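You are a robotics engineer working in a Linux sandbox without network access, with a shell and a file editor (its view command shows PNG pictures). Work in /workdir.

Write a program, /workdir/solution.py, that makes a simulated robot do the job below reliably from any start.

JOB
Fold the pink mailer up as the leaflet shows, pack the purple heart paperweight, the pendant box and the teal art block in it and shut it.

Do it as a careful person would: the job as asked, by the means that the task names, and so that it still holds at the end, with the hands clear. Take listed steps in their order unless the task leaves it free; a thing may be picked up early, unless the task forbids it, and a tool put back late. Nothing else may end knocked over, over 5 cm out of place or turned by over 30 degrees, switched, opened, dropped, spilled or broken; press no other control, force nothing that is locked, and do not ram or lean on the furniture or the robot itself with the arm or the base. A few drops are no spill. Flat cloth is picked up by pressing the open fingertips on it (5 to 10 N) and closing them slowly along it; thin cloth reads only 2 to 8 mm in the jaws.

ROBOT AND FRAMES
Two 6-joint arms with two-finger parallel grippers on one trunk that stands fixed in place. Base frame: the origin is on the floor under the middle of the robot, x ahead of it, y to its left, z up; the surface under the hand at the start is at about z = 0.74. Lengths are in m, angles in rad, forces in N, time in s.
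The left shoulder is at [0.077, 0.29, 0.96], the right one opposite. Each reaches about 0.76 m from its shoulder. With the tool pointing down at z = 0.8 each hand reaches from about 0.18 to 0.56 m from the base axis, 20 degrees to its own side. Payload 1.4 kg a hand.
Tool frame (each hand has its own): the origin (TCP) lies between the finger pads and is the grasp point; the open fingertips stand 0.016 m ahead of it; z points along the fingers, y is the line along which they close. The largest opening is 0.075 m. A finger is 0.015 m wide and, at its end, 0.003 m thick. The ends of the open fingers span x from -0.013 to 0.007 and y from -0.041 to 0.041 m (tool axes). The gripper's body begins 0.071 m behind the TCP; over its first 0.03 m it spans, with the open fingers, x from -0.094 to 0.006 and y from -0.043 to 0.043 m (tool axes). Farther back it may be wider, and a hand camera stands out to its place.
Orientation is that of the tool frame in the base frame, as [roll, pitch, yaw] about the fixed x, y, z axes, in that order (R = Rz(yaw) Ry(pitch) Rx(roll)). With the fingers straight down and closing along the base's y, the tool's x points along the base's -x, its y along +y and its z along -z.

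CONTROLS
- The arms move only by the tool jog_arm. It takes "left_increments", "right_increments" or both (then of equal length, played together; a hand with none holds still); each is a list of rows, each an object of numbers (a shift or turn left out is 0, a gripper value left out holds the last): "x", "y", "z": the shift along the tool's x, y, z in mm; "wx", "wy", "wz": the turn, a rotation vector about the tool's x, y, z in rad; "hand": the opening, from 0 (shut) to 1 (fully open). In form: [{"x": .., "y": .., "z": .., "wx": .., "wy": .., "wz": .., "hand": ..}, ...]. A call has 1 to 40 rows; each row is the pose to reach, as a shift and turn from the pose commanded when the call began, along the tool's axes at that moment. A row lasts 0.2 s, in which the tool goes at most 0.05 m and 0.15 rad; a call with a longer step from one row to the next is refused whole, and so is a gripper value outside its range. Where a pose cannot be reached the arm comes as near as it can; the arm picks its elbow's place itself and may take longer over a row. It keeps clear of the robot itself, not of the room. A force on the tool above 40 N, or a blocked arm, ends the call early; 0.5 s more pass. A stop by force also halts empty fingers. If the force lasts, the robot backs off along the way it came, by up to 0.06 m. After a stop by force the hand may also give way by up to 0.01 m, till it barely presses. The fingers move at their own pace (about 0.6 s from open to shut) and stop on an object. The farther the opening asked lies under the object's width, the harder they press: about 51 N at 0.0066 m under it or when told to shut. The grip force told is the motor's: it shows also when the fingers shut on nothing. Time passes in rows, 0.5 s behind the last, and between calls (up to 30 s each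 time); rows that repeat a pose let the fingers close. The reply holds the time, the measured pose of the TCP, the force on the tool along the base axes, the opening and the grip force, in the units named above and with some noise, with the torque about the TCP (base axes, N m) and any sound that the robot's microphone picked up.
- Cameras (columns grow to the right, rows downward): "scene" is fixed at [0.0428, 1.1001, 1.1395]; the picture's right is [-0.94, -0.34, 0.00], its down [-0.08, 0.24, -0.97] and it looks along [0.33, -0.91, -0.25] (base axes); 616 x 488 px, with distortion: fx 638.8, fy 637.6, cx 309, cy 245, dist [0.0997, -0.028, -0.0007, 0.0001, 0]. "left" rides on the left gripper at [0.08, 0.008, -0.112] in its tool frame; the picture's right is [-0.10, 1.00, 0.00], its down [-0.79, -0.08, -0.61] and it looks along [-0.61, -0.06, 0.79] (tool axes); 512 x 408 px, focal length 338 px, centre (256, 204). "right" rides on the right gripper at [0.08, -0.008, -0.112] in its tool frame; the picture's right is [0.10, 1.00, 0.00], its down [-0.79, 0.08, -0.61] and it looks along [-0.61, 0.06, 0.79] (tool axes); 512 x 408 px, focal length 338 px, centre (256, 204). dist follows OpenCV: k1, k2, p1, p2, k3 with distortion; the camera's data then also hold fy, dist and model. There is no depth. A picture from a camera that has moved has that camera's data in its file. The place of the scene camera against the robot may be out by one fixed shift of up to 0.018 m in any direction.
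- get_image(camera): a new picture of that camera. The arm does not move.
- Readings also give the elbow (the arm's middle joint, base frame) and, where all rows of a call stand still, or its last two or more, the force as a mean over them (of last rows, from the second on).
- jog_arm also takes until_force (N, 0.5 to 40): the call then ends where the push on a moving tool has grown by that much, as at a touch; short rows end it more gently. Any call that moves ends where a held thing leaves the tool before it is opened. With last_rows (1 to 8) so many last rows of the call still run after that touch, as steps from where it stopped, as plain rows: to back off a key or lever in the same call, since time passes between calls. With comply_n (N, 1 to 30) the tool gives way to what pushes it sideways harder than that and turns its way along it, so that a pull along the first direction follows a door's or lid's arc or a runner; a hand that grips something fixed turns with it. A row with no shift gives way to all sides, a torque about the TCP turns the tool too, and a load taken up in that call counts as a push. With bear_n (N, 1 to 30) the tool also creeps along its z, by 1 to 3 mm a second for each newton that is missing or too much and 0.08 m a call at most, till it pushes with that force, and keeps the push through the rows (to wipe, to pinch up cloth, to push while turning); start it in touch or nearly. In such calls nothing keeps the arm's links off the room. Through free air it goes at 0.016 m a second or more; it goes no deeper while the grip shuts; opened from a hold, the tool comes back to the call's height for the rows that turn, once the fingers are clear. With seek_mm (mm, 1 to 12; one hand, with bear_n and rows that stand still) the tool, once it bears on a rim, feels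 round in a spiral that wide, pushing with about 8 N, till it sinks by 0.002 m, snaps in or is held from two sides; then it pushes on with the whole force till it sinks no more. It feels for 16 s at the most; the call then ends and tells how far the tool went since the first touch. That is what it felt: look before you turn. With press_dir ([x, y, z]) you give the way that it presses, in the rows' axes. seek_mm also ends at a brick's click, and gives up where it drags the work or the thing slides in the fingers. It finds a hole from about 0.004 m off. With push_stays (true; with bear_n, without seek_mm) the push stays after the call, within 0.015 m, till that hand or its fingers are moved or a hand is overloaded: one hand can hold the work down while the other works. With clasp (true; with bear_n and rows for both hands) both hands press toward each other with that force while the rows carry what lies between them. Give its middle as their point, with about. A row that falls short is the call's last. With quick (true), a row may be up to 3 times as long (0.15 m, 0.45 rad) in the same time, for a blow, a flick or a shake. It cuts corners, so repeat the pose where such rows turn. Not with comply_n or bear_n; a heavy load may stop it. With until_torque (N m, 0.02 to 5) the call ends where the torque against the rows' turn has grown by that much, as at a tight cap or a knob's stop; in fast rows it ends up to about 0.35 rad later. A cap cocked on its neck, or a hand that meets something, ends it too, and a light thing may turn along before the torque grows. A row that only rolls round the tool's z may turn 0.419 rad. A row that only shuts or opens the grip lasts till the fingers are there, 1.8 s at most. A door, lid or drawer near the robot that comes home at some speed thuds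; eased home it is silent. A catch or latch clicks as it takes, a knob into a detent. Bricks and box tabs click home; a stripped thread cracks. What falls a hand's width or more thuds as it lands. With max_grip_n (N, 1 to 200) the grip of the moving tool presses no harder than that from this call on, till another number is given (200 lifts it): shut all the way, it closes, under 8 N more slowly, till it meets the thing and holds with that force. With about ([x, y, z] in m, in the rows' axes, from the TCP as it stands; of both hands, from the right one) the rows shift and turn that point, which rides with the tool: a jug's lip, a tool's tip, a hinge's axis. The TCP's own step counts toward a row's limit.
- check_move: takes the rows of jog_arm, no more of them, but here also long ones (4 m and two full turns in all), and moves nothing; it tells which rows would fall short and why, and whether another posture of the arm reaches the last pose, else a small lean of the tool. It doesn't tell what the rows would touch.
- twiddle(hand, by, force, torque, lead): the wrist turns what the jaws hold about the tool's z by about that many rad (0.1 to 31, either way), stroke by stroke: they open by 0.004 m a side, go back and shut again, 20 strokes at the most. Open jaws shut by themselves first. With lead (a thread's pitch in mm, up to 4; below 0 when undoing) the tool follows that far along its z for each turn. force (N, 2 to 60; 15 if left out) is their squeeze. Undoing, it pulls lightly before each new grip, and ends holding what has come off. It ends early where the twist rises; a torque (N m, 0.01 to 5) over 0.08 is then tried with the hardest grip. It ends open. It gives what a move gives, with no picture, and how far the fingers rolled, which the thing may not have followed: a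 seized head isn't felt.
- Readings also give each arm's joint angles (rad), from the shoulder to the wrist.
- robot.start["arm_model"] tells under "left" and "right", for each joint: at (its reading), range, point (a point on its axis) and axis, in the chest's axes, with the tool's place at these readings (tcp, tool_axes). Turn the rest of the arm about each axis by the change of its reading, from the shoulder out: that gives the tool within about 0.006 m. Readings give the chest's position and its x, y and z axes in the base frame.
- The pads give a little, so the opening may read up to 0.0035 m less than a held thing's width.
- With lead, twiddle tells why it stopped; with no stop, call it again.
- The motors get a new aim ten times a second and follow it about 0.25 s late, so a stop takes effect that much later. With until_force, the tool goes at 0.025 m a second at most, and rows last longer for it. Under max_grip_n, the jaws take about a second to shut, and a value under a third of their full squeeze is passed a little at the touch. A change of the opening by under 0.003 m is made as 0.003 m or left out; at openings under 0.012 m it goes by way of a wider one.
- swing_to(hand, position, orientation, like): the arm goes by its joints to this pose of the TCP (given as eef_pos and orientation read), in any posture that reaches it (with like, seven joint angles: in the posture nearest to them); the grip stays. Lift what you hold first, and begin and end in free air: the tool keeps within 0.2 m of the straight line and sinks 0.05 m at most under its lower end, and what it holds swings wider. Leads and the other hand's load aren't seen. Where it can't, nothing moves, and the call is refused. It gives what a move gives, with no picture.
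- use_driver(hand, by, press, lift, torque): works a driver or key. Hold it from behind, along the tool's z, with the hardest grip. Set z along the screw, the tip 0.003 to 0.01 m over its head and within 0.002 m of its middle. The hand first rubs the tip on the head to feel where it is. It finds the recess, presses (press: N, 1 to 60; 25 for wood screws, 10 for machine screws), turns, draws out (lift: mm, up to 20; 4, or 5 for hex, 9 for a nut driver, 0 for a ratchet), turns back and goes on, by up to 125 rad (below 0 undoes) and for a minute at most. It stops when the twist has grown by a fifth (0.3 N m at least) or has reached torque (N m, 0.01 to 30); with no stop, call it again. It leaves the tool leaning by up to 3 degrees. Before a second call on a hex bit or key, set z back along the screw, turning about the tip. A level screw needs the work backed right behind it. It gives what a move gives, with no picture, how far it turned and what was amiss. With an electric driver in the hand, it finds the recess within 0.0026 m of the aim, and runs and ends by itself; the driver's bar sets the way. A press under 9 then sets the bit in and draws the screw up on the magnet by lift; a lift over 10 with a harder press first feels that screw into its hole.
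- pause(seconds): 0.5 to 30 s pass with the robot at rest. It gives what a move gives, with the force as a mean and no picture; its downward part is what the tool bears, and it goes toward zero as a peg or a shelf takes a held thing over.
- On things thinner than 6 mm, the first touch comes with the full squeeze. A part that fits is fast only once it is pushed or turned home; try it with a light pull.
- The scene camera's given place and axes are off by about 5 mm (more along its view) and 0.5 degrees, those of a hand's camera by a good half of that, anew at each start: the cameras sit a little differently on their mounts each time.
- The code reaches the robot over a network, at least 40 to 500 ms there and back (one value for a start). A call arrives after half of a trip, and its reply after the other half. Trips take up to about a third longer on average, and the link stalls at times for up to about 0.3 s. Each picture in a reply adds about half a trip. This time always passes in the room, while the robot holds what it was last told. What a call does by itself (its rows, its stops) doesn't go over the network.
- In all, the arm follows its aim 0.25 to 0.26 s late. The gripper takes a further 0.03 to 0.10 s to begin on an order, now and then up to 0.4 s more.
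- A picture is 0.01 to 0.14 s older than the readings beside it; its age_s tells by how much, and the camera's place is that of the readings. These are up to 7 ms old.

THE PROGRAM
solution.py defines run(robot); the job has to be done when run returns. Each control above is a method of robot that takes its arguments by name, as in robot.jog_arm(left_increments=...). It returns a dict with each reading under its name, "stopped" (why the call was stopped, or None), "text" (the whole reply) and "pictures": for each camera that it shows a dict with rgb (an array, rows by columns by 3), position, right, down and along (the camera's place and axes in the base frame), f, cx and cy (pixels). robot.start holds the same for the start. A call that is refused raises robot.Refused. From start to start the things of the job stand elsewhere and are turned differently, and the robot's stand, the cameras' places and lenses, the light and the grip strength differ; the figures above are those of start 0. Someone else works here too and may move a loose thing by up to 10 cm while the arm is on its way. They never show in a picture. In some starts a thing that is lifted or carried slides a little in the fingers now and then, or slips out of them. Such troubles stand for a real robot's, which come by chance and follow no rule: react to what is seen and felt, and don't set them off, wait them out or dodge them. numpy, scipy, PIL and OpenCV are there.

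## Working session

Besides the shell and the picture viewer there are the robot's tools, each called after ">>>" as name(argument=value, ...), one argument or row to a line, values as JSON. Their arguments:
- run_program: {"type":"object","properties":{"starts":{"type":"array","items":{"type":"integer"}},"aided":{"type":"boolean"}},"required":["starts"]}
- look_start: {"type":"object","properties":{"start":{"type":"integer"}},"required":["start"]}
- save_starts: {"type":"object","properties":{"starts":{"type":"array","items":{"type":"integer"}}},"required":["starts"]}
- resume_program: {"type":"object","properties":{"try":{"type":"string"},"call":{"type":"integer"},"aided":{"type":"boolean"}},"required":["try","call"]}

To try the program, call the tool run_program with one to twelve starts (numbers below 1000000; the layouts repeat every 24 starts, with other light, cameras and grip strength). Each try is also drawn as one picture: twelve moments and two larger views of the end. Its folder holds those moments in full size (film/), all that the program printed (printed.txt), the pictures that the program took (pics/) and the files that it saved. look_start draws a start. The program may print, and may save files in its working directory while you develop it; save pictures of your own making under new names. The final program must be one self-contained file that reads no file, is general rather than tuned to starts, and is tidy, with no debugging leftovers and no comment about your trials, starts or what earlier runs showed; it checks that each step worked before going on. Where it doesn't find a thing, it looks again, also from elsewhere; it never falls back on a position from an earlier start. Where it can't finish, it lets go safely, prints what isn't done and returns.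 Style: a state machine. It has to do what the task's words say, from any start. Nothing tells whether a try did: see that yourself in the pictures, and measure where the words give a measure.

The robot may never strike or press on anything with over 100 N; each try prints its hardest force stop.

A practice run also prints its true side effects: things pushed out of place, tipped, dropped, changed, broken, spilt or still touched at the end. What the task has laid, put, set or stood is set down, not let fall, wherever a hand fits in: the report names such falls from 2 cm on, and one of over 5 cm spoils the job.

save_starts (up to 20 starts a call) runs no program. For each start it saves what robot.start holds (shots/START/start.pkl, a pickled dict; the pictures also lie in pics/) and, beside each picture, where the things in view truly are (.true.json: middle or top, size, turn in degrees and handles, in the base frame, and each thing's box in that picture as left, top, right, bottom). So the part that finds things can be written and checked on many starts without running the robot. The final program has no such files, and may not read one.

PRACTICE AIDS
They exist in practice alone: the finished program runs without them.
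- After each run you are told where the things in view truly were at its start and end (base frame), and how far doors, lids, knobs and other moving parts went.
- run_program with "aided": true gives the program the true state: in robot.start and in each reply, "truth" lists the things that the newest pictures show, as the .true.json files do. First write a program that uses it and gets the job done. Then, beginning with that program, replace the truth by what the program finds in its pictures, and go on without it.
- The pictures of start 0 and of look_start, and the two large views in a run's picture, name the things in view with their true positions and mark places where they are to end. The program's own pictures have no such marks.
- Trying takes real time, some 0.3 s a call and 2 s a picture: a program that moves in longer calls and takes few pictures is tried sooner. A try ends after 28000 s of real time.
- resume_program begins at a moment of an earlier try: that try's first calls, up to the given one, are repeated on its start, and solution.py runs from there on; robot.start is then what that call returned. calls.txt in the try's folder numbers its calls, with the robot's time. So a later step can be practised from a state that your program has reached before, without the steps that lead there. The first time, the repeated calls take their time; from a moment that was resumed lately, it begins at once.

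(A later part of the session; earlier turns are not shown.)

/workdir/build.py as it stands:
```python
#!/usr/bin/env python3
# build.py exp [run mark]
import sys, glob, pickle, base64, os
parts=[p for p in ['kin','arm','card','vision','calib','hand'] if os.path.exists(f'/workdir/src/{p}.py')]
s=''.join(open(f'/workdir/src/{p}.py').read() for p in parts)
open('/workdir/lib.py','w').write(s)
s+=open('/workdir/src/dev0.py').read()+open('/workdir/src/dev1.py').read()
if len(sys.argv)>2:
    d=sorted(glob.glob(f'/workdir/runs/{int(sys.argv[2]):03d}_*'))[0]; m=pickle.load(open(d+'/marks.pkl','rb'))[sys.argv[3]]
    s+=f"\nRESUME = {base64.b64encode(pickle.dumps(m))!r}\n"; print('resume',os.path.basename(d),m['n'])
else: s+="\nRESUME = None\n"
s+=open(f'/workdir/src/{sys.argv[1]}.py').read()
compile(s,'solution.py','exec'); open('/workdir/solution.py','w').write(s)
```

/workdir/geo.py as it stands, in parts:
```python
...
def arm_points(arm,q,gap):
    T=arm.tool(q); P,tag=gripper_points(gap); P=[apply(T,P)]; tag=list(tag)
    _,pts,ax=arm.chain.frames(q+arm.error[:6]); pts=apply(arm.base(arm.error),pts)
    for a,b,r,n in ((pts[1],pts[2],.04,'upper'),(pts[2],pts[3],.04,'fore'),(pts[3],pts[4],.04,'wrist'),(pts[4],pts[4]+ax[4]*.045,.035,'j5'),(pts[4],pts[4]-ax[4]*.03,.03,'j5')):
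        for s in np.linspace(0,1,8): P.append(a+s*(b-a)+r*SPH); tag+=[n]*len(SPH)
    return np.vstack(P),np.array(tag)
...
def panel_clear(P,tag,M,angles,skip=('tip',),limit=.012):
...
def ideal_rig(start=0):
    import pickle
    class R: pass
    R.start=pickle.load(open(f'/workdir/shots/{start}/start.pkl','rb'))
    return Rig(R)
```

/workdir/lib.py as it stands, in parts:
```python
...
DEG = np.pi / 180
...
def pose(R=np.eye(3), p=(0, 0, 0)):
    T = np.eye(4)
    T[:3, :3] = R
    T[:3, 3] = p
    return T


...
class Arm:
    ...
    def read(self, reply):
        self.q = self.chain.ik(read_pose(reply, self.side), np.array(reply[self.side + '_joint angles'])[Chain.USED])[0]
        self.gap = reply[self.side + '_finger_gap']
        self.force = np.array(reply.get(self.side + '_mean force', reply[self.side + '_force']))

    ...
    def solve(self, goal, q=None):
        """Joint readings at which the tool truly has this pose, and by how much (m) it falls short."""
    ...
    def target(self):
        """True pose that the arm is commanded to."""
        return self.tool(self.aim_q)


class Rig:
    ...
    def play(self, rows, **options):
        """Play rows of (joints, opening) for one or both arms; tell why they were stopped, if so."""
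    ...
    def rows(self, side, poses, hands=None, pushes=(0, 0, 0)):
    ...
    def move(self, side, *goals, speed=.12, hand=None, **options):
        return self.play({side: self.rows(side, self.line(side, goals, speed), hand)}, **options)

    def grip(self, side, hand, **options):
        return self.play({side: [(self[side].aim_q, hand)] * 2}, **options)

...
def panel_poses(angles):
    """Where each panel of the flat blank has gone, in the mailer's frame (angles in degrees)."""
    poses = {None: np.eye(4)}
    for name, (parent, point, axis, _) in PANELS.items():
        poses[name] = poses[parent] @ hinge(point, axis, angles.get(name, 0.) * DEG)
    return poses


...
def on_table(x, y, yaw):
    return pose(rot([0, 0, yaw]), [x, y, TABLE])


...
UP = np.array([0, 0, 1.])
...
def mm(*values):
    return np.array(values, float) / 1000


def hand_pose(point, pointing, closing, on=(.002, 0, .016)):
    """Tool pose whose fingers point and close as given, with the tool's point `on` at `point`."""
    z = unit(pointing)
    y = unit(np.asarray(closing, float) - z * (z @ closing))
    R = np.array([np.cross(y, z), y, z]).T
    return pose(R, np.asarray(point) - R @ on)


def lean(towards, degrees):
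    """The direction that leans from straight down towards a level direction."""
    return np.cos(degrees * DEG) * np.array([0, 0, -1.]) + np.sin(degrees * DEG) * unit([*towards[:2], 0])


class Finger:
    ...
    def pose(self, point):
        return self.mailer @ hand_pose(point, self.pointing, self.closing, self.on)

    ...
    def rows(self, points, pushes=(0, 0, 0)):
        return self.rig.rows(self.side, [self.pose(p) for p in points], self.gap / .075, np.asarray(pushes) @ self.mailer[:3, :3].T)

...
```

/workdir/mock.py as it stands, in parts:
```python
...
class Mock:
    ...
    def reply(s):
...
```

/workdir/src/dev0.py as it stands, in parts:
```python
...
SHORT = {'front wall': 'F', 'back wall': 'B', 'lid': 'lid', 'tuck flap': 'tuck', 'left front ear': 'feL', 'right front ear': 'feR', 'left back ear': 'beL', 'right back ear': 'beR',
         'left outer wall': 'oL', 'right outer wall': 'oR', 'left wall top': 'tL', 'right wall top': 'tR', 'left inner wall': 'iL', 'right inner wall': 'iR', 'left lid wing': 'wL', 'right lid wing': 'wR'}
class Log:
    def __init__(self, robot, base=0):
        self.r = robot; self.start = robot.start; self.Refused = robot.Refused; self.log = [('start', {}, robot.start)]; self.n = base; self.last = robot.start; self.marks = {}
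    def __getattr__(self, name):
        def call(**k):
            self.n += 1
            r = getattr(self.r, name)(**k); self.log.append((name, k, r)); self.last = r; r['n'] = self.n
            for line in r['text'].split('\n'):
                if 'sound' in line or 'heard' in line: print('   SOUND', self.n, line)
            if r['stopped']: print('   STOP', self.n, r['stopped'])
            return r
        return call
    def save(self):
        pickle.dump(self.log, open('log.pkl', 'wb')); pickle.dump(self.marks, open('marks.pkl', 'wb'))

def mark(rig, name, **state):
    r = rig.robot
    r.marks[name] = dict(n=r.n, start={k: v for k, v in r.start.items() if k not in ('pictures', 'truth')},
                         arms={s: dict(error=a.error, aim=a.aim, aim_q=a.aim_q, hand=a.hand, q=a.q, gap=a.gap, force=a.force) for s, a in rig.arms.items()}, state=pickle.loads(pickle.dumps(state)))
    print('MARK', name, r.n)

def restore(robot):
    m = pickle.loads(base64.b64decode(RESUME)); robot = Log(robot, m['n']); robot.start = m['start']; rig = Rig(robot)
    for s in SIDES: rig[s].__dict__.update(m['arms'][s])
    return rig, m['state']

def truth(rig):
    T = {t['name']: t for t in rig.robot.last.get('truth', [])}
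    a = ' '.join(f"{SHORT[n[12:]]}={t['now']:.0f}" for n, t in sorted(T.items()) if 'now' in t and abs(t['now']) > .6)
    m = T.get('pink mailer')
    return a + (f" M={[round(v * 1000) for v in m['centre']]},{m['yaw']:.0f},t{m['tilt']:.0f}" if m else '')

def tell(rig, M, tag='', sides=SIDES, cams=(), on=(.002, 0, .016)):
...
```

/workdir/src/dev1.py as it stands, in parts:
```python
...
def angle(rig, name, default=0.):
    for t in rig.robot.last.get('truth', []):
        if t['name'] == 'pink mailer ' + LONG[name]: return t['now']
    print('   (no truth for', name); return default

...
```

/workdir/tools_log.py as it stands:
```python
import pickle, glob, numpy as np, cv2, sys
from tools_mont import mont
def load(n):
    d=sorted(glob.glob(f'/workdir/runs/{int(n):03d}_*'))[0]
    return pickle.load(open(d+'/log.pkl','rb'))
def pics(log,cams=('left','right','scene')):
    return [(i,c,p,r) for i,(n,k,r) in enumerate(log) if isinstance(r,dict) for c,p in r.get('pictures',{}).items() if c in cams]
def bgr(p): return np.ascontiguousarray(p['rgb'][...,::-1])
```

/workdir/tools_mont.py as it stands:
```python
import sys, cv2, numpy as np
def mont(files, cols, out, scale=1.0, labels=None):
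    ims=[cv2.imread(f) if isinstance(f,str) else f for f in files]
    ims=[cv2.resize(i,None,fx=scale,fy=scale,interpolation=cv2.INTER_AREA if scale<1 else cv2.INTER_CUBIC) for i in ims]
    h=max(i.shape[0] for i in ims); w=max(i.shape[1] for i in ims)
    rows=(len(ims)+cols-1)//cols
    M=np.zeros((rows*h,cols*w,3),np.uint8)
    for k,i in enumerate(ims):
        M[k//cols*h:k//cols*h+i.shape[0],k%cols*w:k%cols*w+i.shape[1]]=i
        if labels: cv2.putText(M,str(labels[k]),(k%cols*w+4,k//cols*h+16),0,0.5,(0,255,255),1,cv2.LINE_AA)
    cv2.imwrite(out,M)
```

View /workdir/start0/pics/000_scene.png

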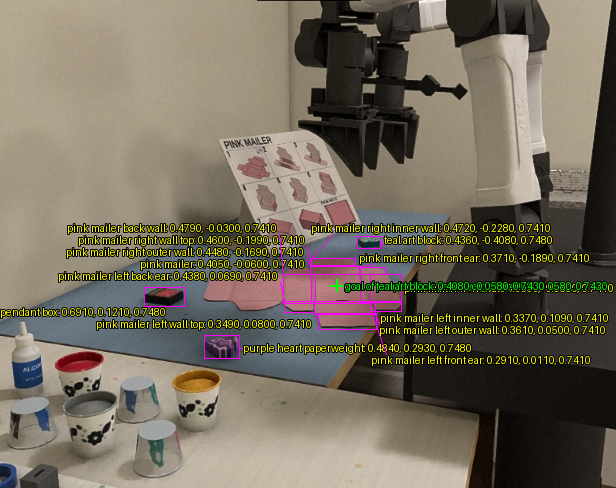

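```bash
cd /workdir && cat geo.py show.py mock.py; ls runs | tail -5; ls runs/040*; ls pics tmp | head -80
```

```text
# offline clearance model
from lib import *
from scipy.spatial import cKDTree
def gripper_points(gap):
    P=[];tag=[]
    zs=np.r_[16,14,12,9,6,3,0,np.arange(-4,-61,-4)]
    for z in zs:
        xmin=np.interp(-z,[-16,0,20,40,52,60],[2,-15,-40,-63,-95,-95]); t=np.interp(-z,[-16,-14,0,10,20,40,52,60],[1.5,3,5,8,13,23,36,38])
        for g in (1,-1):
            for x in np.linspace(xmin,5,max(2,int((5-xmin)/5)+1)):
                for y in np.linspace(0,t,max(2,int(t/6)+1)): P.append((x,g*(gap*500+y),z)); tag.append('tip' if z>=0 else 'finger')
    for z in (-60,-72,-85):
        for x in np.linspace(-94,6,15):
            for y in np.linspace(-43,43,13): P.append((x,y,z)); tag.append('palm')
    for z in np.arange(-90,-176,-8):
        for a in np.arange(0,6.28,.3): P.append((-44+30*np.cos(a),30*np.sin(a),z)); tag.append('motor')
    for x in np.arange(-14,80,6):
        for d in ((5,0),(-5,0),(0,5),(0,-5)): P.append((x,d[0],-112+d[1])); tag.append('stalk')
    for x in (74,88,102):
        for y in (-20,-10,0,10,20):
            for z in (-128,-116,-104): P.append((x,y,z)); tag.append('cam')
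    return np.array(P)/1000,np.array(tag)
SPH=np.array([unit(v) for v in np.random.RandomState(0).randn(80,3)])
def arm_points(arm,q,gap):
    T=arm.tool(q); P,tag=gripper_points(gap); P=[apply(T,P)]; tag=list(tag)
    _,pts,ax=arm.chain.frames(q+arm.error[:6]); pts=apply(arm.base(arm.error),pts)
    for a,b,r,n in ((pts[1],pts[2],.04,'upper'),(pts[2],pts[3],.04,'fore'),(pts[3],pts[4],.04,'wrist'),(pts[4],pts[4]+ax[4]*.045,.035,'j5'),(pts[4],pts[4]-ax[4]*.03,.03,'j5')):
        for s in np.linspace(0,1,8): P.append(a+s*(b-a)+r*SPH); tag+=[n]*len(SPH)
    return np.vstack(P),np.array(tag)
def poly_dist(p2,outline):
    a=outline; b=np.roll(outline,-1,0); d=b-a
    t=np.clip(((p2[:,None]-a)*d).sum(-1)/(d*d).sum(-1),0,1)
    dist=np.linalg.norm(p2[:,None]-a-t[...,None]*d,axis=-1).min(1)
    x,y=p2[:,0:1],p2[:,1:2]
    ins=(((a[:,1]>y)!=(b[:,1]>y))&(x<(b[:,0]-a[:,0])*(y-a[:,1])/(b[:,1]-a[:,1]+1e-12)+a[:,0])).sum(1)%2==1
    return np.where(ins,0,dist)
def panel_clear(P,tag,M,angles,skip=('tip',),limit=.012):
    out=[]; keep=~np.isin(tag,skip); P=P[keep]; tag=tag[keep]
    for n,T in panel_poses(angles).items():
        if n is None: continue
        L=apply(inv(M@T),P); near=np.abs(L[:,2]-.0015)<limit+.002
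        if not near.any(): continue
        d=np.hypot(poly_dist(L[near,:2],PANELS[n][3]),np.maximum(np.abs(L[near,2]-.0015)-.0015,0))
        if d.min()<limit: out.append(f"{n}~{tag[near][d.argmin()]}:{d.min()*1e3:.0f}")
    z=P[:,2][~np.isin(tag,('upper',))]-TABLE
    if z.min()<limit: out.append(f"table~{tag[~np.isin(tag,('upper',))][z.argmin()]}:{z.min()*1e3:.0f}")
    return out
def arm_clear(A,B):
    d,i=cKDTree(B[0]).query(A[0]); k=d.argmin(); return d[k],A[1][k],B[1][i[k]]
def margins(arm,q): return np.minimum(q-arm.chain.range[:,0],arm.chain.range[:,1]-q)/DEG
def draw(sets,M,angles,out='tmp/m1.png',s=1100):
    im=np.full((520,1500,3),255,'u1'); Mi=inv(M)
    views=[((0,1),(250,330)),((1,2),(750,470)),((0,2),(1250,470))]
    for (i,j),(ox,oy) in views:
        def px(p): return np.c_[ox+s*p[:,i],oy-s*p[:,j]].astype('i4')
        for P,c in zip(sets,((200,80,0),(0,140,0))):
            u=px(apply(Mi,P)); ok=(np.abs(u[:,0]-ox)<248)&(u[:,1]>=0)&(u[:,1]<520); im[u[ok,1],u[ok,0]]=c
        for n,T in panel_poses(angles).items():
            if n: cv2.polylines(im,[px(apply(T,np.c_[PANELS[n][3],np.full(len(PANELS[n][3]),.0015)]))],True,(120,60,255),1)
    cv2.imwrite(out,im)
def ideal_rig(start=0):
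    import pickle
    class R: pass
    R.start=pickle.load(open(f'/workdir/shots/{start}/start.pkl','rb'))
    return Rig(R)
# show.py run cam[,cam] [first last step] [scale cols]
from tools_log import *
L=load(sys.argv[1]); cams=sys.argv[2].split(','); a=[float(x) for x in sys.argv[3:]]+[0,9999,1,.75,4][len(sys.argv)-3:]
P=[p for p in pics(L,cams) if a[0]<=p[3].get('n',0)<=a[1] and p[0]>0][::int(a[2])]
mont([bgr(p[2]) for p in P],int(a[4]),'tmp/m1.png',a[3],[f"{p[3].get('n')} {L[p[0]][1].get('tag','')}" for p in P]); print(len(P))
# kinematic dry run of solution.py: catches reach errors. usage: ./py mock.py [start]
import sys, pickle, base64, runpy, numpy as np, os
os.chdir('/workdir/tmp')
G=runpy.run_path('/workdir/solution.py'); globals().update({k:G[k] for k in ('Chain','pose','rot','Rot','SIDES','read_pose','DEG')})
class Refused(Exception): pass
sys.path.insert(0,'/workdir'); import geo
class Mock:
    Refused=Refused
    def __init__(s):
        m=pickle.loads(base64.b64decode(G['RESUME'])); s.start=m['start']
        s.ch={a:Chain(s.start,a) for a in SIDES}; s.q={a:m['arms'][a]['aim_q'].copy() for a in SIDES}; s.hand={a:m['arms'][a]['hand'] for a in SIDES}
        s.arms={a:geo.Arm(s.start,a) for a in SIDES}
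        for a in SIDES: s.arms[a].error=m['arms'][a]['error']
        s.T={a:s.ch[a].fk(s.q[a]) for a in SIDES}; s.rows=0
    def reply(s):
        d=geo.arm_clear(*[geo.arm_points(s.arms[a],s.q[a],s.hand[a]*.075) for a in SIDES])
        if d[0]<.025: print('   ! arms',round(d[0]*1e3),str(d[1]),str(d[2]))
        for a in SIDES:
            m=geo.margins(s.arms[a],s.q[a])
            if m.min()<4: print('   ! joint',a,np.round(m))
        r=dict(text='',stopped=None,pictures={},truth=[],clock=s.rows*.2)
        for a in SIDES:
            T=s.T[a]; r[a+'_eef_pos']=T[:3,3]; r[a+'_orientation']=Rot.from_matrix(T[:3,:3]).as_euler('xyz'); r[a+'_joint angles']=np.insert(s.q[a],2,0)
            r[a+'_finger_force']=0; r[a+'_finger_gap']=s.hand[a]*.075; r[a+'_force']=[0,0,0]
        return r
    def jog_arm(s,left_increments=None,right_increments=None,**k):
        for a,rows in (('left',left_increments),('right',right_increments)):
            if not rows: continue
            T0=s.T[a]; s.rows+=len(rows)
            for w in rows:
                T=T0@pose(rot([w['wx'],w['wy'],w['wz']]),np.array([w['x'],w['y'],w['z']])/1e3)
                d=np.linalg.inv(s.T[a])@T; ang=np.linalg.norm(Rot.from_matrix(d[:3,:3]).as_rotvec())
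                if np.linalg.norm(d[:3,3])>.05 or ang>.15: print('!!! LONG ROW',a,np.round(d[:3,3],3),round(ang,2))
                q,e1,e2=s.ch[a].ik(T,s.q[a])
                if e1>.001 or e2>.01: print('!!! SHORT',a,round(e1,4),round(e2,3),np.round(q/DEG))
                if np.abs(q-s.q[a]).max()>.4: print('!!! JUMP',a,np.round((q-s.q[a])/DEG))
                s.q[a]=q; s.T[a]=T; s.hand[a]=w['hand']
        return s.reply()
    def swing_to(s,hand,position,orientation,like):
        s.q[hand]=np.array(like)[Chain.USED]; s.T[hand]=s.ch[hand].fk(s.q[hand]); return s.reply()
    def pause(s,seconds): return s.reply()
    def get_image(s,camera): return dict(text='',stopped=None,pictures={})
gl=G['run'].__globals__
gl['Rig'].look=lambda self,side: None
G['run'](Mock())
036_start0
037_start0
038_start0
039_start0
040_start0
calls.txt
film
film.png
log.pkl
marks.pkl
pics
printed.txt
solution.py
pics:

tmp:
D4.pkl
D5.pkl
a.png
armfit.py
armfit2.py
armfit3.py
ba.pkl
ba.py
carve.py
carve2.py
col.py
fit4.pkl
flat.py
lay.py
log.pkl
m1.png
m2.png
marks.pkl
mosaic.npy
r.py
rect.py
stiff.py
t.py
t1.py
t2.py
tab.py
tips.py
```

```bash
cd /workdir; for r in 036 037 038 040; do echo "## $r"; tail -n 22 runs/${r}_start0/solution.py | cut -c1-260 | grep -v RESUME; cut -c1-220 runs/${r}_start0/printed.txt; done
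```

```text
## 036
    tell(rig, M, 'up', [], [side])
    for psis in ((10, 20, 30, 40, 50, 60, 70, 80, 90), (100, 110, 120, 130, 140), (150, 160, 170, 175, 175)):
        gaps = np.interp(psis, [0, 20, 80, 110, 140, 160, 175], [0, 0, .07, .065, .045, .03, .018])
        rig.play({side: rig.rows(side, [rp(90, p, np.interp(p, [0, 100, 130], [45, 8, 0]), g, 1) for p, g in zip(psis, gaps)], gaps / .075)})
        tell(rig, M, f'psi {psis[-1]}', [side], [side])


def run(robot):
    rig, st = restore(robot); place = st['place']
    try:
        M = on_table(*place)
        def at(z, x=-81, y=-12): return M @ hand_pose(mm(x, y, z), lean(Y, 27), -X, (.003, 0, .016))
        for z, N in ((27, 60), (15, 25), (15, 60), (9, 60)):
            rig.play({'left': rig.rows('left', [rig['left'].target()] * 2, .36)})
            rig.play({'left': rig.rows('left', [at(z, -76)] * 3, .40)}); tell(rig, M, f'at {z}', ['left'], ['left'])
            rig.play({'left': rig.rows('left', [at(z)] * 3, 0.)}, max_grip_n=N); rig.robot.pause(seconds=2); print(rig.robot.last['left_finger_force']); tell(rig, M, f'  squeezed {N}', ['left'], ['left'])
            if rig['left'].gap < .015: break
        mark(rig, 'squeezed', place=place)
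        rig.grip('left', .4); rig.move('left', rig['left'].target() @ pose(p=[0, 0, -.09])); tell(rig, M, 'released', [], ['left', 'scene']); mark(rig, 'rolled', place=place)
    finally:
        rig.robot.save()
272 at 27  l:[-72.3  -8.6  27.9] d[3.7 2.5 0.4] P[-0.7 -0.7  1.1] g30.0 B=91 F=90 beL=89 feL=90 iL=56 oL=89 tL=94 beR=90 feR=95 wR=1 oR=1 M=[427, -7, 741],-92,t0
51.1
275   squeezed 60  l:[-75.7  -9.9  28.6] d[5.3 1.2 1.2] P[-1.1  0.3 -0.5] g16.4 B=89 F=88 beL=90 feL=90 iL=110 oL=90 tL=70 beR=90 feR=95 wR=1 oR=1 M=[427, -8, 742],-92,t0
278 at 15  l:[-77.1 -12.1  15.6] d[-1.1 -1.   0.2] P[ 0.1  0.5 -0.7] g30.4 B=89 F=88 beL=90 feL=90 iL=109 oL=90 tL=70 beR=90 feR=95 wR=1 oR=1 M=[427, -8, 742],-92,t0
34.6
281   squeezed 25  l:[-82.  -11.7  14.7] d[-1.  -0.6 -0.8] P[ 0.  -0.   0.5] g9.0 B=89 F=88 beL=90 feL=90 iL=111 oL=90 tL=69 beR=90 feR=95 wR=1 oR=1 M=[427, -8, 742],-92,t0
MARK squeezed 281
285 released  B=89 F=88 feL=89 iL=64 oL=52 tL=54 beR=92 feR=95 iR=1 wR=1 oR=1 M=[425, -9, 742],-90,t0
MARK rolled 285
## 037
    rig.play({side: rig.rows(side, [rp(t, 0, 45, 0, 2 + 14 * np.tan(max(0, 55 - t) * DEG)) for t in np.linspace(15, 90, 12)], 0.)})
    tell(rig, M, 'up', [], [side])
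    for psis in ((10, 20, 30, 40, 50, 60, 70, 80, 90), (100, 110, 120, 130, 140), (150, 160, 170, 175, 175)):
        gaps = np.interp(psis, [0, 20, 80, 110, 140, 160, 175], [0, 0, .07, .065, .045, .03, .018])
        rig.play({side: rig.rows(side, [rp(90, p, np.interp(p, [0, 100, 130], [45, 8, 0]), g, 1) for p, g in zip(psis, gaps)], gaps / .075)})
        tell(rig, M, f'psi {psis[-1]}', [side], [side])


def run(robot):
    rig, st = restore(robot); place = st['place']
    try:
        M = on_table(*place)
        def at(z, x=-82, y=-12): return M @ hand_pose(mm(x, y, z), lean(Y, 27), -X, (.003, 0, .016))
        rig.grip('left', 0, max_grip_n=12)
        for N in (5, 10, 15, 20, 26, 32):
            rig.play({'left': rig.rows('left', [at(14.7)] * 3, 0., [0, 0, -N])}); tell(rig, M, f'  down {N}', ['left'], ['left'])
        mark(rig, 'pressed', place=place)
        rig.play({'left': rig.rows('left', [at(14.7)] * 3, 0.)})
        rig.grip('left', .4); rig.take(rig.robot.pause(seconds=2)); tell(rig, M, 'open', [], ['left']); rig.move('left', rig['left'].target() @ pose(p=[0, 0, -.09])); tell(rig, M, 'released', [], ['left', 'scene']); mark(rig, 'rolled', place=place)
    finally:
        rig.robot.save()
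284   down 5  l:[-81.4 -11.4  14.7] d[4.4 8.5 6. ] P[-0.2 -0.4 -3.1] g8.6 B=89 F=88 feL=90 iL=111 oL=90 tL=69 beR=90 feR=95 iR=1 wR=1 oR=1 M=[427, -8, 741],-92,t0
286   down 10  l:[-82.  -10.7  14.3] d[ 7.7 18.  11.8] P[-0.2 -0.8 -6.5] g8.6 B=89 F=88 feL=90 iL=111 oL=90 tL=69 beR=90 feR=95 iR=1 wR=1 oR=1 M=[427, -8, 741],-92,t0
288   down 15  l:[-82.2 -10.5  14. ] d[11.4 27.3 17.3] P[ -0.2  -1.2 -10.2] g8.6 B=89 F=88 feL=90 iL=110 oL=90 tL=70 beR=90 feR=95 iR=1 wR=1 oR=1 M=[427, -8, 741],-92,t0
290   down 20  l:[-83.8 -12.7  11.8] d[13.8 34.1 20.5] P[ -0.2  -1.8 -12.3] g8.6 B=89 F=88 feL=90 iL=110 oL=90 tL=70 beR=90 feR=95 iR=1 wR=1 oR=1 M=[427, -8, 741],-92,t0
292   down 26  l:[-84.8 -13.9   8.9] d[17.8 43.9 23.7] P[ -0.4  -3.  -13.8] g8.6 B=89 F=88 feL=90 iL=110 oL=90 tL=71 beR=90 feR=95 iR=1 wR=1 oR=1 M=[427, -8, 741],-92,t0
294   down 32  l:[-84.4 -13.9   8.2] d[23.1 55.1 28.5] P[ -0.7  -3.6 -17.8] g8.6 B=89 F=88 feL=90 iL=108 oL=90 tL=73 beR=90 feR=95 iR=1 wR=1 oR=1 M=[427, -8, 741],-92,t0
MARK pressed 294
298 open  B=89 F=88 feL=90 iL=104 oL=90 tL=75 beR=90 feR=95 iR=1 wR=1 oR=1 M=[427, -8, 742],-92,t0
301 released  B=89 F=88 feL=90 iL=104 oL=90 tL=75 beR=90 feR=95 iR=1 wR=1 oR=1 M=[427, -8, 742],-92,t0
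MARK rolled 301
## 038
    rig.move(side, shift(T, h * 40, 0, 0), T, speed=.08)
    rig.play({other: rig.rows(other, [blend(tilted, held, .5), held, held], 0., [[0, 0, 0], [0, 0, -3], [0, 0, -8]])}); tell(rig, M, 'under', [], [side])
    rig.play({side: rig.rows(side, [rp(t, 0, 45, 0, 2 + 14 * np.tan(max(0, 55 - t) * DEG)) for t in np.linspace(15, 90, 12)], 0.)})
    tell(rig, M, 'up', [], [side])
    for psis in ((10, 20, 30, 40, 50, 60, 70, 80, 90), (100, 110, 120, 130, 140), (150, 160, 170, 175, 175)):
        gaps = np.interp(psis, [0, 20, 80, 110, 140, 160, 175], [0, 0, .07, .065, .045, .03, .018])
        rig.play({side: rig.rows(side, [rp(90, p, np.interp(p, [0, 100, 130], [45, 8, 0]), g, 1) for p, g in zip(psis, gaps)], gaps / .075)})
        tell(rig, M, f'psi {psis[-1]}', [side], [side])


def run(robot):
    rig, st = restore(robot); place = st['place']
    try:
        rig.robot.get_image(camera='scene'); place = true_place(rig, place); M = on_table(*place)
        f = Finger(rig, 'left', M, lean([.3, 1, 0], 22), Y, 0)
        f.swing(mm(-85, -8, 110)); f.go(mm(-85, -8, 68))
        for N in (0, 5, 10, 15, 20, 26, 32):
            f.follow([mm(-85, -8, 62)] * 3, [0, 0, -N]); tell(rig, M, f'  down {N}', ['left'], ['left'])
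        f.follow([mm(-85, -8, 62)] * 3); f.go(mm(-85, -8, 110)); tell(rig, M, 'released', [], ['left', 'scene']); mark(rig, 'rolled', place=place)
    finally:
        rig.robot.save()
   SOUND 305 heard: click
306   down 0  l:[-84.   -8.8  63.2] d[ 0.  -0.8  1.1] P[ 0.   0.7 -1.6] g0.0 B=89 F=88 feL=89 iL=99 wL=1 oL=90 tL=80 beR=90 feR=95 wR=1 oR=1 M=[427, -8, 741],-92,t0
308   down 5  l:[-83.6  -8.2  62.7] d[2.3 9.1 8.4] P[ 0.   0.2 -5. ] g0.0 B=89 F=89 feL=89 iL=97 wL=1 oL=90 tL=82 beR=90 feR=95 wR=1 oR=1 M=[427, -8, 741],-92,t0
310   down 10  l:[-85.3  -6.9  61.7] d[ 2.7 19.9 14.9] P[ 0.4 -0.9 -7.5] g0.0 B=89 F=89 iL=94 wL=1 oL=90 tL=85 beR=90 feR=95 iR=1 wR=1 oR=1 M=[427, -8, 741],-92,t0
312   down 15  l:[-86.4  -6.6  62.1] d[ 3.7 29.9 22.3] P[  0.7  -1.7 -10.7] g0.0 B=89 F=89 feL=89 iL=92 wL=1 oL=90 tL=88 beR=90 feR=95 wR=1 oR=1 M=[427, -8, 741],-92,t0
314   down 20  l:[-88.6  -8.8  59.2] d[ 3.8 37.7 25.9] P[  1.1  -2.5 -13.1] g0.0 B=89 F=89 feL=89 wL=1 oL=90 tL=89 beR=90 feR=95 iR=1 wR=1 oR=1 M=[427, -8, 741],-92,t0
316   down 26  l:[-89.5  -9.   56.6] d[ 5.8 49.6 30.7] P[  1.3  -4.  -15.1] g0.0 B=89 F=89 feL=89 wL=1 oL=90 tL=89 beR=90 feR=95 iR=1 wR=1 oR=1 M=[427, -8, 741],-92,t0
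   STOP 317 stopped in row 3 (left hand): the force on the tool passed its limit at 42 N (the readings are from after the stop); the commanded pose is now the measured one
318   down 32  l:[-87.   -1.1  60.9] d[0. 0. 0.] P[0. 0. 0.] g0.0 B=89 F=89 feL=89 iL=85 wL=1 oL=90 tL=94 beR=88 feR=95 wR=1 oR=1 M=[432, -6, 742],-94,t0
322 released  B=89 F=89 feL=89 iL=85 wL=1 oL=90 tL=94 beR=90 feR=95 wR=1 oR=1 M=[428, -7, 742],-92,t0
MARK rolled 322
## 040
        tell(rig, M, f'psi {psis[-1]}', [side], [side])


def run(robot):
    rig, st = restore(robot); place = st['place']
    try:
        rig.robot.get_image(camera='scene'); place = true_place(rig, place); M = on_table(*place)
        def at(z, x, y=-12): return M @ hand_pose(mm(x, y, z), lean(Y, 27), -X, (.003, 0, .016))
        let_go(rig, 'right'); rig.move('right', pose(p=[-.04, -.1, .03]) @ rig['right'].target())
        tell(rig, M, 'R free', [], ['scene']); rig.move('left', pose(p=[-.06, .1, .03]) @ rig['left'].target())
        rig.swing('left', rig['left'].solve(at(30, -85) @ pose(p=[0, 0, -.1]), rig['left'].chain.at)[0]); rig.grip('left', .5); tell(rig, M, 'L ready', [], ['scene'])
        place = true_place(rig, place); M = on_table(*place); rig.move('left', at(30, -85) @ pose(p=[0, 0, -.06]))
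        rig.move('left', at(30, -85), speed=.08); rig.grip('left', 0, max_grip_n=45); tell(rig, M, 'held', ['left'], ['left'])
        roll(rig, 'right', M, at(30, -85)); mark(rig, 'down', place=place)
        rig.play({'right': rig.rows('right', [at(25, 81)] * 4, 0.)}, max_grip_n=60); rig.take(rig.robot.pause(seconds=2)); tell(rig, M, 'squeezed', ['right'], ['right']); mark(rig, 'squeezed', place=place)
        rig.grip('right', 0, max_grip_n=4); rig.take(rig.robot.pause(seconds=1)); tell(rig, M, 'light', ['right'], ['right'])
        for z in (20, 15, 10):
            rig.play({'right': rig.rows('right', [at(z, 84)] * 3, 0., [0, 0, -5])}); tell(rig, M, f'down {z}', ['right'], ['right'])
        rig.grip('right', .4); rig.move('right', rig['right'].target() @ pose(p=[0, 0, -.09])); tell(rig, M, 'released', [], ['right', 'scene']); mark(rig, 'rolled', place=place)
    finally:
        rig.robot.save()
328 R free  B=89 F=89 feL=89 iL=85 wL=1 oL=90 tL=94 iR=1 tuck=-16 M=[454, 3, 741],-95,t0
332 L ready  F=89 feL=89 iL=85 wL=1 oL=90 tL=94 feR=95 iR=1 wR=1 M=[454, 3, 741],-95,t0
336 held  l:[-85.1 -11.1  32. ] d[-0.1  0.   1.6] P[ 0.2  0.7 -2. ] g8.8 B=89 F=89 feL=90 iL=86 wL=1 oL=90 tL=94 feR=95 iR=1 wR=1 M=[455, 1, 742],-95,t0
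340 tilted  B=89 F=89 feL=89 iL=86 wL=1 oL=90 tL=94 feR=95 iR=1 M=[455, 2, 752],-95,t7
343 under  B=89 F=89 feL=90 iL=86 wL=1 oL=90 tL=94 feR=95 iR=4 oR=8 tR=5 M=[456, 3, 743],-95,t1
345 up  F=89 beL=90 feL=90 iL=86 wL=1 oL=90 tL=94 feR=95 iR=6 wR=1 oR=82 tR=7 M=[456, 3, 743],-95,t1
347 psi 90  r:[67.5 -8.8 64.5] d[-6.1  2.3  4. ] P[ 0.9  0.1 -1.2] g67.2 F=89 feL=89 iL=86 wL=1 oL=90 tL=94 beR=89 feR=95 iR=12 wR=1 oR=89 tR=72 M=[456, 3, 741],-95,t0
349 psi 140  r:[68.1 -7.9 34. ] d[-6.4  3.2  3.1] P[ 1.1  0.  -1.1] g44.7 F=89 feL=89 iL=86 wL=1 oL=90 tL=94 beR=89 feR=91 iR=32 wR=1 oR=88 tR=98 M=[456, 3, 741],-95,t0
351 psi 175  r:[79.5 -6.3 26.2] d[-4.6  4.8  8.7] P[-0.4  1.7 -7.6] g20.8 F=89 feL=89 iL=86 wL=1 oL=90 tL=94 beR=90 feR=91 iR=68 wR=1 oR=90 tR=93 M=[456, 3, 741],-95,t0
MARK down 351
354 squeezed  r:[82.3 -8.4 27.4] d[1.3 2.7 2. ] P[-0.4 -0.2 -1.1] g8.6 F=88 feL=90 iL=86 wL=1 oL=90 tL=94 beR=90 feR=90 iR=112 wR=1 oR=90 tR=68 M=[456, 4, 741],-95,t0
MARK squeezed 354
357 light  r:[82.3 -8.5 27.3] d[1.3 2.6 1.9] P[-0.4 -0.3 -1. ] g8.6 F=88 feL=90 iL=86 wL=1 oL=90 tL=94 beR=90 feR=90 iR=112 wR=1 oR=90 tR=68 M=[456, 4, 741],-95,t0
359 down 20  r:[83.8 -7.1 26.6] d[-4.8 12.  12.8] P[ -0.7   1.1 -10. ] g8.6 F=88 feL=90 iL=86 wL=1 oL=90 tL=94 beR=90 feR=90 iR=112 wR=1 oR=90 tR=68 M=[456, 4, 741],-95,t0
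361 down 15  r:[84.4 -6.8 25.8] d[-4.2 12.4 17.1] P[ -1.5   2.7 -15.1] g8.6 F=88 feL=90 iL=86 wL=1 oL=90 tL=94 beR=90 feR=90 iR=111 wR=1 oR=90 tR=69 M=[456, 4, 741],-95,t0
363 down 10  r:[86.  -8.3 21.9] d[-2.7 10.9 18.1] P[ -1.9   3.5 -17.2] g8.6 F=88 feL=90 iL=86 wL=1 oL=90 tL=94 beR=90 feR=90 iR=111 wR=1 oR=90 tR=69 M=[456, 4, 741],-95,t0
367 released  B=88 F=88 feL=90 iL=86 wL=1 oL=90 tL=94 beR=87 feR=89 iR=65 oR=52 tR=52 M=[456, 4, 741],-95,t0
MARK rolled 367
```

```bash
cd /workdir && cat > tmp/t.py <<'E'
from tools_log import *
for run,tag in ((36,'left'),(37,'left'),(38,'left'),(40,'right')):
    L=load(run); print('run',run)
    for n,k,r in L:
        T={t['name'][12:]:t for t in r.get('truth',[])}
        if n=='get_image':
            print(r.get('n'),k.get('tag'),[ (T[x]['now'] if x in T else None) for x in (tag+' outer wall',tag+' wall top',tag+' inner wall',tag+' back ear',tag+' front ear','back wall','front wall')])
print(T[tag+' inner wall']); print(T.get('')) ; print([t for t in r['truth'] if t['name']=='pink mailer'])
E
./py tmp/t.py
```

```text
run 36
272 at 27 [88.6, 94.4, 55.5, 89.4, 89.6, 90.9, 90.3]
275   squeezed 60 [90.0, 70.2, 109.9, 89.5, 89.5, 88.6, 87.9]
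278 at 15 [89.8, 69.7, 108.8, 89.5, 89.5, 88.7, 87.9]
281   squeezed 25 [90.0, 69.3, 110.7, 89.5, 89.5, 88.7, 87.9]
284 released [51.6, 54.0, 63.5, None, 88.9, 88.8, 87.9]
285 released [51.6, 54.0, 63.5, None, 88.9, 88.8, 87.9]
run 37
284   down 5 [90.0, 69.3, 110.7, None, 89.5, 88.8, 87.9]
286   down 10 [90.0, 69.4, 110.7, None, 89.5, 88.8, 87.9]
288   down 15 [90.0, 69.6, 110.5, None, 89.5, 88.8, 87.9]
290   down 20 [90.0, 70.0, 110.1, None, 89.5, 88.8, 87.9]
292   down 26 [90.0, 70.6, 109.5, None, 89.5, 88.8, 87.9]
294   down 32 [89.9, 72.7, 107.5, None, 89.5, 88.8, 87.9]
298 open [89.7, 75.2, 103.9, None, 89.5, 88.9, 87.9]
300 released [89.7, 75.4, 103.7, None, 89.5, 89.0, 87.9]
301 released [89.7, 75.4, 103.6, None, 89.5, 89.0, 87.9]
run 38
302 None [89.7, 75.5, 103.6, None, 89.5, 89.0, 87.9]
306   down 0 [89.6, 80.4, 98.8, None, 89.4, 89.0, 88.4]
308   down 5 [89.6, 82.0, 97.2, None, 89.4, 89.0, 88.6]
310   down 10 [89.5, 85.2, 94.1, None, None, 89.0, 88.6]
312   down 15 [89.5, 87.8, 91.5, None, 89.4, 89.0, 88.7]
314   down 20 [89.5, 88.6, None, None, 89.4, 89.1, 88.7]
316   down 26 [89.5, 89.2, None, None, 89.4, 89.1, 88.7]
318   down 32 [89.5, 94.5, 84.8, None, 89.4, 89.4, 88.7]
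321 released [89.5, 94.5, 84.8, None, 89.4, 89.2, 88.7]
322 released [89.5, 94.5, 84.8, None, 89.4, 89.2, 88.7]
run 40
323 None [0.7, -0.4, None, 90.1, 95.0, 89.2, 88.7]
328 R free [None, -0.0, 1.0, None, None, 89.4, 88.7]
332 L ready [None, -0.0, 1.0, None, 95.0, None, 88.7]
336 held [None, -0.0, 1.0, None, 95.0, 89.4, 88.7]
340 tilted [0.3, -0.0, 1.0, None, 95.0, 89.4, 88.7]
343 under [7.9, 4.7, 4.2, None, 95.0, 89.4, 88.7]
345 up [81.9, 7.2, 6.4, None, 94.9, None, 88.8]
347 psi 90 [89.1, 71.5, 12.3, 89.4, 94.9, None, 88.9]
349 psi 140 [88.4, 98.2, 32.0, 89.3, 90.8, None, 89.0]
351 psi 175 [89.9, 92.7, 68.5, 89.5, 90.8, None, 89.0]
354 squeezed [90.0, 68.5, 111.5, 89.5, 89.5, None, 88.2]
357 light [90.0, 68.5, 111.5, 89.5, 89.5, None, 88.2]
359 down 20 [90.0, 68.5, 111.5, 89.5, 89.5, None, 88.2]
361 down 15 [90.3, 68.8, 111.3, 89.8, 89.8, None, 88.2]
363 down 10 [90.3, 69.2, 110.8, 89.8, 89.8, None, 88.2]
366 released [51.8, 51.8, 65.3, 87.0, 88.6, 88.2, 88.4]
367 released [51.8, 51.8, 65.3, 87.0, 88.6, 88.2, 88.4]
{'name': 'pink mailer right inner wall', 'centre': [0.448, -0.091, 0.799], 'handles': [[0.45, -0.07, 0.803]], 'moves': 'turns', 'axis': [-1.0, 0.08, 0.0], 'pivot': [0.446, -0.118, 0.794], 'now': 65.3, 'shut_open': [90.0, 0.0]}
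{'name': 'pendant box', 'centre': [0.691, 0.121, 0.748], 'size': [0.045, 0.055, 0.016], 'yaw': 87.0, 'tilt': 0, 'foot_top_z': [0.74, 0.756]}
[{'name': 'pink mailer', 'centre': [0.456, 0.004, 0.741], 'size': [0.176, 0.103, 0.003], 'yaw': -95.0, 'tilt': 0, 'foot_top_z': [0.74, 0.743]}]
```

```bash
cd /workdir && sed -i 's/{t\[.now.\]:.0f}/{t["now"]:.1f}/' src/dev0.py && python3 - <<'E'
s=open('/workdir/src/dev0.py').read()
s=s.replace('''f"{SHORT[n[12:]]}={t["now"]:.1f}"''','''f"{SHORT[n[12:]]}={t['now']:.1f}"''')
s=s.replace("if 'now' in t and abs(t['now']) > .6)","if 'now' in t and abs(t['now']) > 1.6 and (not ONLY or SHORT[n[12:]] in ONLY))")
s=s.replace("class Log:","ONLY = []\nclass Log:")
open('/workdir/src/dev0.py','w').write(s)
E
cat > src/e15.py <<'E'

def run(robot):
    rig, st = restore(robot); place = st['place']; ONLY[:] = 'oR tR iR'.split()
    try:
        M = on_table(*place)
        def at(z, x=83, y=-12): return M @ hand_pose(mm(x, y, z), lean(Y, 27), -X, (.003, 0, .016))
        for gap in (10.5, 9.5, 8.5, 7.5):
            rig.play({'right': rig.rows('right', [at(27, 79)] * 3, .3)}, max_grip_n=200); tell(rig, M, 'open', ['right'], ['right'])
            rig.play({'right': rig.rows('right', [at(27)] * 4, gap / 75)}); tell(rig, M, f'gap {gap} F{rig.reply["right_finger_force"]}', ['right'], ['right'])
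            rig.play({'right': rig.rows('right', [at(z) for z in (22, 17, 12, 9, 9, 9)], None, [0, 0, -5])}); tell(rig, M, f'   down F{rig.reply["right_finger_force"]}', ['right'], ['right'])
            if angle(rig, 'tR') > 72: break
        rig.grip('right', .4); rig.move('right', rig['right'].target() @ pose(p=[0, 0, -.09])); tell(rig, M, 'released', [], ['right', 'scene']); mark(rig, 'rolled', place=place)
    finally:
        rig.robot.save()
E
./py build.py e15 40 squeezed && ./py mock.py | grep -E '!|Err|Fail'
```

```text
resume 040_start0 354
```

>>> resume_program(
  try="040_start0",
  call=354,
  aided=true,
)

```text
start 0: the program ran to its end; ended at 594 s after 16 calls; force stops 0; side effects: mailer left side is still touched; mailer left inner is still touched; picture: runs/041_start0/film.png
truly, at the start (base frame, m): pink mailer middle [0.405, -0.06, 0.741], turned -68.0 degrees; purple heart paperweight middle [0.484, 0.293, 0.748], turned 101.0 degrees; pink mailer inside top [0.408, -0.058, 0.743], turned -68.0 degrees; pendant box middle [0.691, 0.121, 0.748], turned 87.0 degrees; teal art block middle [0.436, -0.408, 0.748], turned 35.0 degrees; pink mailer front wall middle [0.33, -0.089, 0.741], turned to 0.0 degrees (shut 90.0, open 0.0); pink mailer right front ear middle [0.371, -0.189, 0.741], turned to -0.0 degrees (shut 90.0, open 0.0); pink mailer left inner wall middle [0.337, 0.109, 0.741], turned to -0.0 degrees (shut 90.0, open 0.0); pink mailer left wall top middle [0.349, 0.08, 0.741], turned to -0.0 degrees (shut 90.0, open 0.0); pink mailer left outer wall middle [0.361, 0.05, 0.741], turned to -0.0 degrees (shut 90.0, open 0.0); pink mailer left front ear middle [0.291, 0.011, 0.741], turned to -0.0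 degrees (shut 90.0, open 0.0); pink mailer right outer wall middle [0.448, -0.169, 0.741], turned to -0.0 degrees (shut 90.0, open 0.0); pink mailer right wall top middle [0.46, -0.199, 0.741], turned to -0.0 degrees (shut 90.0, open 0.0); pink mailer left back ear middle [0.438, 0.069, 0.741], turned to 0.0 degrees (shut 90.0, open 0.0); pink mailer right inner wall middle [0.472, -0.228, 0.741], turned to -0.0 degrees (shut 90.0, open 0.0); pink mailer back wall middle [0.479, -0.03, 0.741], turned to -0.0 degrees (shut 90.0, open 0.0)
truly, at the end (base frame, m): pink mailer middle [0.455, 0.004, 0.741], turned -95.0 degrees; purple heart paperweight middle [0.484, 0.293, 0.748], turned 101.0 degrees; pink mailer inside top [0.459, 0.004, 0.743], turned -95.0 degrees; pendant box middle [0.691, 0.121, 0.748], turned 87.0 degrees; teal art block middle [0.436, -0.408, 0.748], turned 35.0 degrees; pink mailer left front ear middle [0.434, 0.092, 0.769], turned to 89.5 degrees (shut 90.0, open 0.0); pink mailer left wall top middle [0.463, 0.089, 0.799], turned to 94.4 degrees (shut 90.0, open 0.0); pink mailer left inner wall middle [0.463, 0.086, 0.771], turned to 86.1 degrees (shut 90.0, open 0.0); pink mailer left outer wall middle [0.463, 0.092, 0.771], turned to 90.0 degrees (shut 90.0, open 0.0); pink mailer right wall top middle [0.448, -0.08, 0.8], turned to 84.7 degrees (shut 90.0, open 0.0); pink mailer right front ear middle [0.418, -0.078, 0.769], turned to 89.4 degrees (shut 90.0, open 0.0); pink mailer right inner wall middle [0.448, -0.077, 0.772], turned to 94.5 degrees (shut 90.0, open 0.0); pink mailer right outer wall middle [0.447, -0.084, 0.771], turned to 89.5 degrees (shut 90.0, open 0.0); pink mailer front wall middle [0.404, 0.009, 0.77],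 turned to 89.0 degrees (shut 90.0, open 0.0); pink mailer left lid wing middle [0.516, 0.097, 0.85], turned to 0.7 degrees (shut 90.0, open 0.0); pink mailer back wall middle [0.507, 0.0, 0.771], turned to 89.2 degrees (shut 90.0, open 0.0)
truly, parts that move: pink mailer front wall turns from 90 (shut) to 0 (open) degrees: 0 at the start, 0 to 89.1 on the way, 89 at the end; pink mailer right front ear turns from 90 (shut) to 0 (open) degrees: -0 at the start, -0 to 95 on the way, 89.4 at the end; pink mailer left inner wall turns from 90 (shut) to 0 (open) degrees: -0 at the start, -0 to 86.3 on the way, 86.1 at the end; pink mailer left wall top turns from 90 (shut) to 0 (open) degrees: -0 at the start, -0 to 94.5 on the way, 94.4 at the end; pink mailer left outer wall turns from 90 (shut) to 0 (open) degrees: -0 at the start, -0 to 90.1 on the way, 90 at the end; pink mailer left front ear turns from 90 (shut) to 0 (open) degrees: -0 at the start, -0 to 89.6 on the way, 89.5 at the end; pink mailer right outer wall turns from 90 (shut) to 0 (open) degrees: -0 at the start, -0 to 90.4 on the way, 89.5 at the end; pink mailer right wall top turns from 90 (shut) to 0 (open) degrees: -0 at the start, -0.4 to 98.2 on the way, 84.7 at the end
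356 open  r:[76.8 -9.  28.7] d[-2.2  2.1  1.3] P[ 0.4 -0.4  0.2] g22.7 iR=90.9 oR=88.3 tR=69.7 M=[456, 4, 741],-95,t0
   STOP 357 stopped in row 4 (right hand): the held thing left the tool; the commanded pose is now the measured one
358 gap 10.5 F0.1  r:[83.3 -9.1 28.1] d[0. 0. 0.] P[0. 0. 0.] g10.5 iR=108.9 oR=89.8 tR=69.7 M=[456, 4, 742],-95,t0
360    down F2.3  r:[ 82.6 -12.1   9.5] d[-5.   7.   6.7] P[ 0.2  0.  -3.9] g10.9 iR=107.7 oR=89.8 tR=70.4 M=[456, 3, 741],-95,t0
362 open  r:[ 78.6 -12.4  25.8] d[-0.4 -1.3 -1.7] P[ 0.4 -0.5  2.3] g23.1 iR=108.0 oR=89.8 tR=69.9 M=[456, 3, 741],-95,t0
364 gap 9.5 F5.5  r:[ 83.3 -11.9  26.6] d[ 0.3 -0.7 -0.9] P[ 0.1 -0.1  0.8] g9.2 iR=110.2 oR=90.0 tR=69.9 M=[456, 4, 742],-95,t0
   SOUND 365 heard: click
366    down F6.9  r:[83.3 -9.3 12.2] d[-4.4  9.9  9.4] P[-0.4  0.1 -6. ] g9.2 iR=94.6 oR=89.6 tR=85.9 M=[456, 4, 741],-95,t0
370 released  iR=94.5 oR=89.5 tR=84.7 M=[455, 4, 741],-95,t0
MARK rolled 370
```

```bash
cd /workdir && cat > tmp/t.py <<'E'
from geo import *
rig=ideal_rig(0)
def on_wing(M,h,w,tilt,lid=0,d=28,s=58):
    t='wingR' if h>0 else 'wingL'
    return M@panel_poses({'back':90,'lid':lid,t:w})[t]@hand_pose(mm(h*(77+d),109.4+s,1.5),[-h*np.sin(tilt*DEG),-np.cos(tilt*DEG),0],h*UP,(.003,0,.016))
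box={'back':90,'front':90,**{n+t:90 for n in ('outer','top','inner','front ear','back ear') for t in 'LR'}}
for x in (.36,.41):
  M=on_table(x,0,-90*DEG)
  for tilt in (45,60,75):
    arm=rig['right']; q=arm.chain.at
    for w in (0,45,90,120,140,155):
        q,short=arm.solve(on_wing(M,1,w,tilt),q); P,tag=arm_points(arm,q,0)
        print(x,tilt,w,round(short*1e3,1),np.round(q/DEG),panel_clear(P,tag,M,{**box,'wingR':w},limit=.006))
E
./py tmp/t.py
```

```text
0.36 45 0 0.0 [ 16.  22. 108.  34.  47. -68.] ['wingR~finger:0']
0.36 45 45 0.0 [ 27.   5. 135.  -4.  77. -13.] ['wingR~finger:0']
0.36 45 90 0.0 [ 44.  10. 127.   6. 120.  35.] ['wingR~finger:0']
0.36 45 120 0.0 [ 49.  25. 103.  41. 134.  75.] ['tuck~finger:2', 'wingR~finger:0']
0.36 45 140 0.0 [ 49.  39.  80.  69. 134. 103.] ['tuck~finger:0', 'wingR~finger:0']
0.36 45 155 9.3 [ 48.  51.  60.  88. 131. 118.] ['lid~finger:0', 'tuck~finger:0', 'wingR~finger:0']
0.36 60 0 0.0 [ 10.  24. 114.  26.  31. -71.] ['wingR~finger:0']
0.36 60 45 0.0 [ 25.   4. 150. -33.  72. -11.] ['wingR~finger:0']
0.36 60 90 0.0 [ 50.   9. 140. -19. 131.  30.] ['wingR~finger:0']
0.36 60 120 0.0 [ 55.  28. 107.  37. 150.  81.] ['wingR~finger:0']
0.36 60 140 0.0 [ 55.  48.  74.  82. 147. 117.] ['tuck~finger:4', 'wingR~finger:0']
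0.36 60 155 131.2 [ 53.  69.  32.  88. 143. 118.] ['lid~finger:0', 'tuck~finger:0', 'wingL~palm:0']
0.36 75 0 0.0 [  5.  28. 118.  15.  16. -71.] ['wingR~finger:0']
0.36 75 45 0.0 [ 22.  16. 162. -72.  68.  -6.] ['wingR~finger:0']
0.36 75 90 0.0 [ 54.  18. 151. -55. 142.  20.] ['wingR~finger:0']
0.36 75 120 0.0 [ 60.  34. 107.  38. 165.  89.] ['wingR~finger:0']
0.36 75 140 63.3 [ 59.  63.  59.  88. 158. 118.] ['front~cam:0', 'lid~finger:1', 'tuck~finger:0', 'front earL~cam:1', 'outerL~cam:0', 'topL~cam:2', 'innerL~cam:0']
0.36 75 155 200.8 [ 58.  86.  10.  88. 155. 118.] ['lid~finger:0', 'tuck~finger:0', 'wingL~finger:0']
0.41 45 0 0.0 [ 14.  32.  92.  41.  46. -71.] ['wingR~finger:0']
0.41 45 45 0.0 [ 23.  14. 124.  -2.  75. -16.] ['wingR~finger:0']
0.41 45 90 0.0 [ 39.  17. 119.   6. 116.  30.] ['wingR~finger:0']
0.41 45 120 0.0 [ 44.  31.  95.  38. 133.  68.] ['tuck~finger:2', 'wingR~finger:0']
0.41 45 140 0.0 [ 45.  46.  68.  70. 135.  96.] ['tuck~finger:0', 'wingR~finger:0']
0.41 45 155 51.5 [ 44.  63.  38.  88. 132. 116.] ['lid~finger:0', 'tuck~finger:0']
0.41 60 0 0.0 [  9.  33.  98.  33.  31. -73.] ['wingR~finger:0']
0.41 60 45 0.0 [ 21.  12. 140. -30.  69. -13.] ['wingR~finger:0']
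0.41 60 90 0.0 [ 43.  15. 133. -21. 126.  25.] ['wingR~finger:0']
0.41 60 120 0.0 [ 49.  31. 101.  29. 149.  69.] ['wingR~finger:0']
0.41 60 140 0.0 [ 49.  53.  63.  79. 149. 108.] ['tuck~finger:4', 'wingR~finger:0']
0.41 60 155 161.0 [ 48.  88.   2.  88. 145. 118.] ['lid~finger:0', 'tuck~finger:0', 'wingL~palm:0']
0.41 75 0 0.0 [  4.  37. 103.  24.  15. -73.] ['wingR~finger:0']
0.41 75 45 0.0 [ 18.  21. 151. -66.  64.  -7.] ['wingR~finger:0']
0.41 75 90 0.0 [ 47.  23. 144. -56. 135.  15.] ['wingR~finger:0']
0.41 75 120 0.0 [ 54.  35. 107.  14. 164.  66.] ['wingR~finger:0']
0.41 75 140 54.3 [ 53.  68.  46.  88. 161. 118.] ['front~cam:0', 'lid~finger:0', 'tuck~finger:0', 'front earL~cam:0', 'outerL~cam:0', 'topL~cam:0', 'innerL~cam:0']
0.41 75 155 167.5 [ 52.  87.   5.  88. 158. 118.] ['lid~finger:0', 'tuck~finger:0', 'wingL~finger:0']
```

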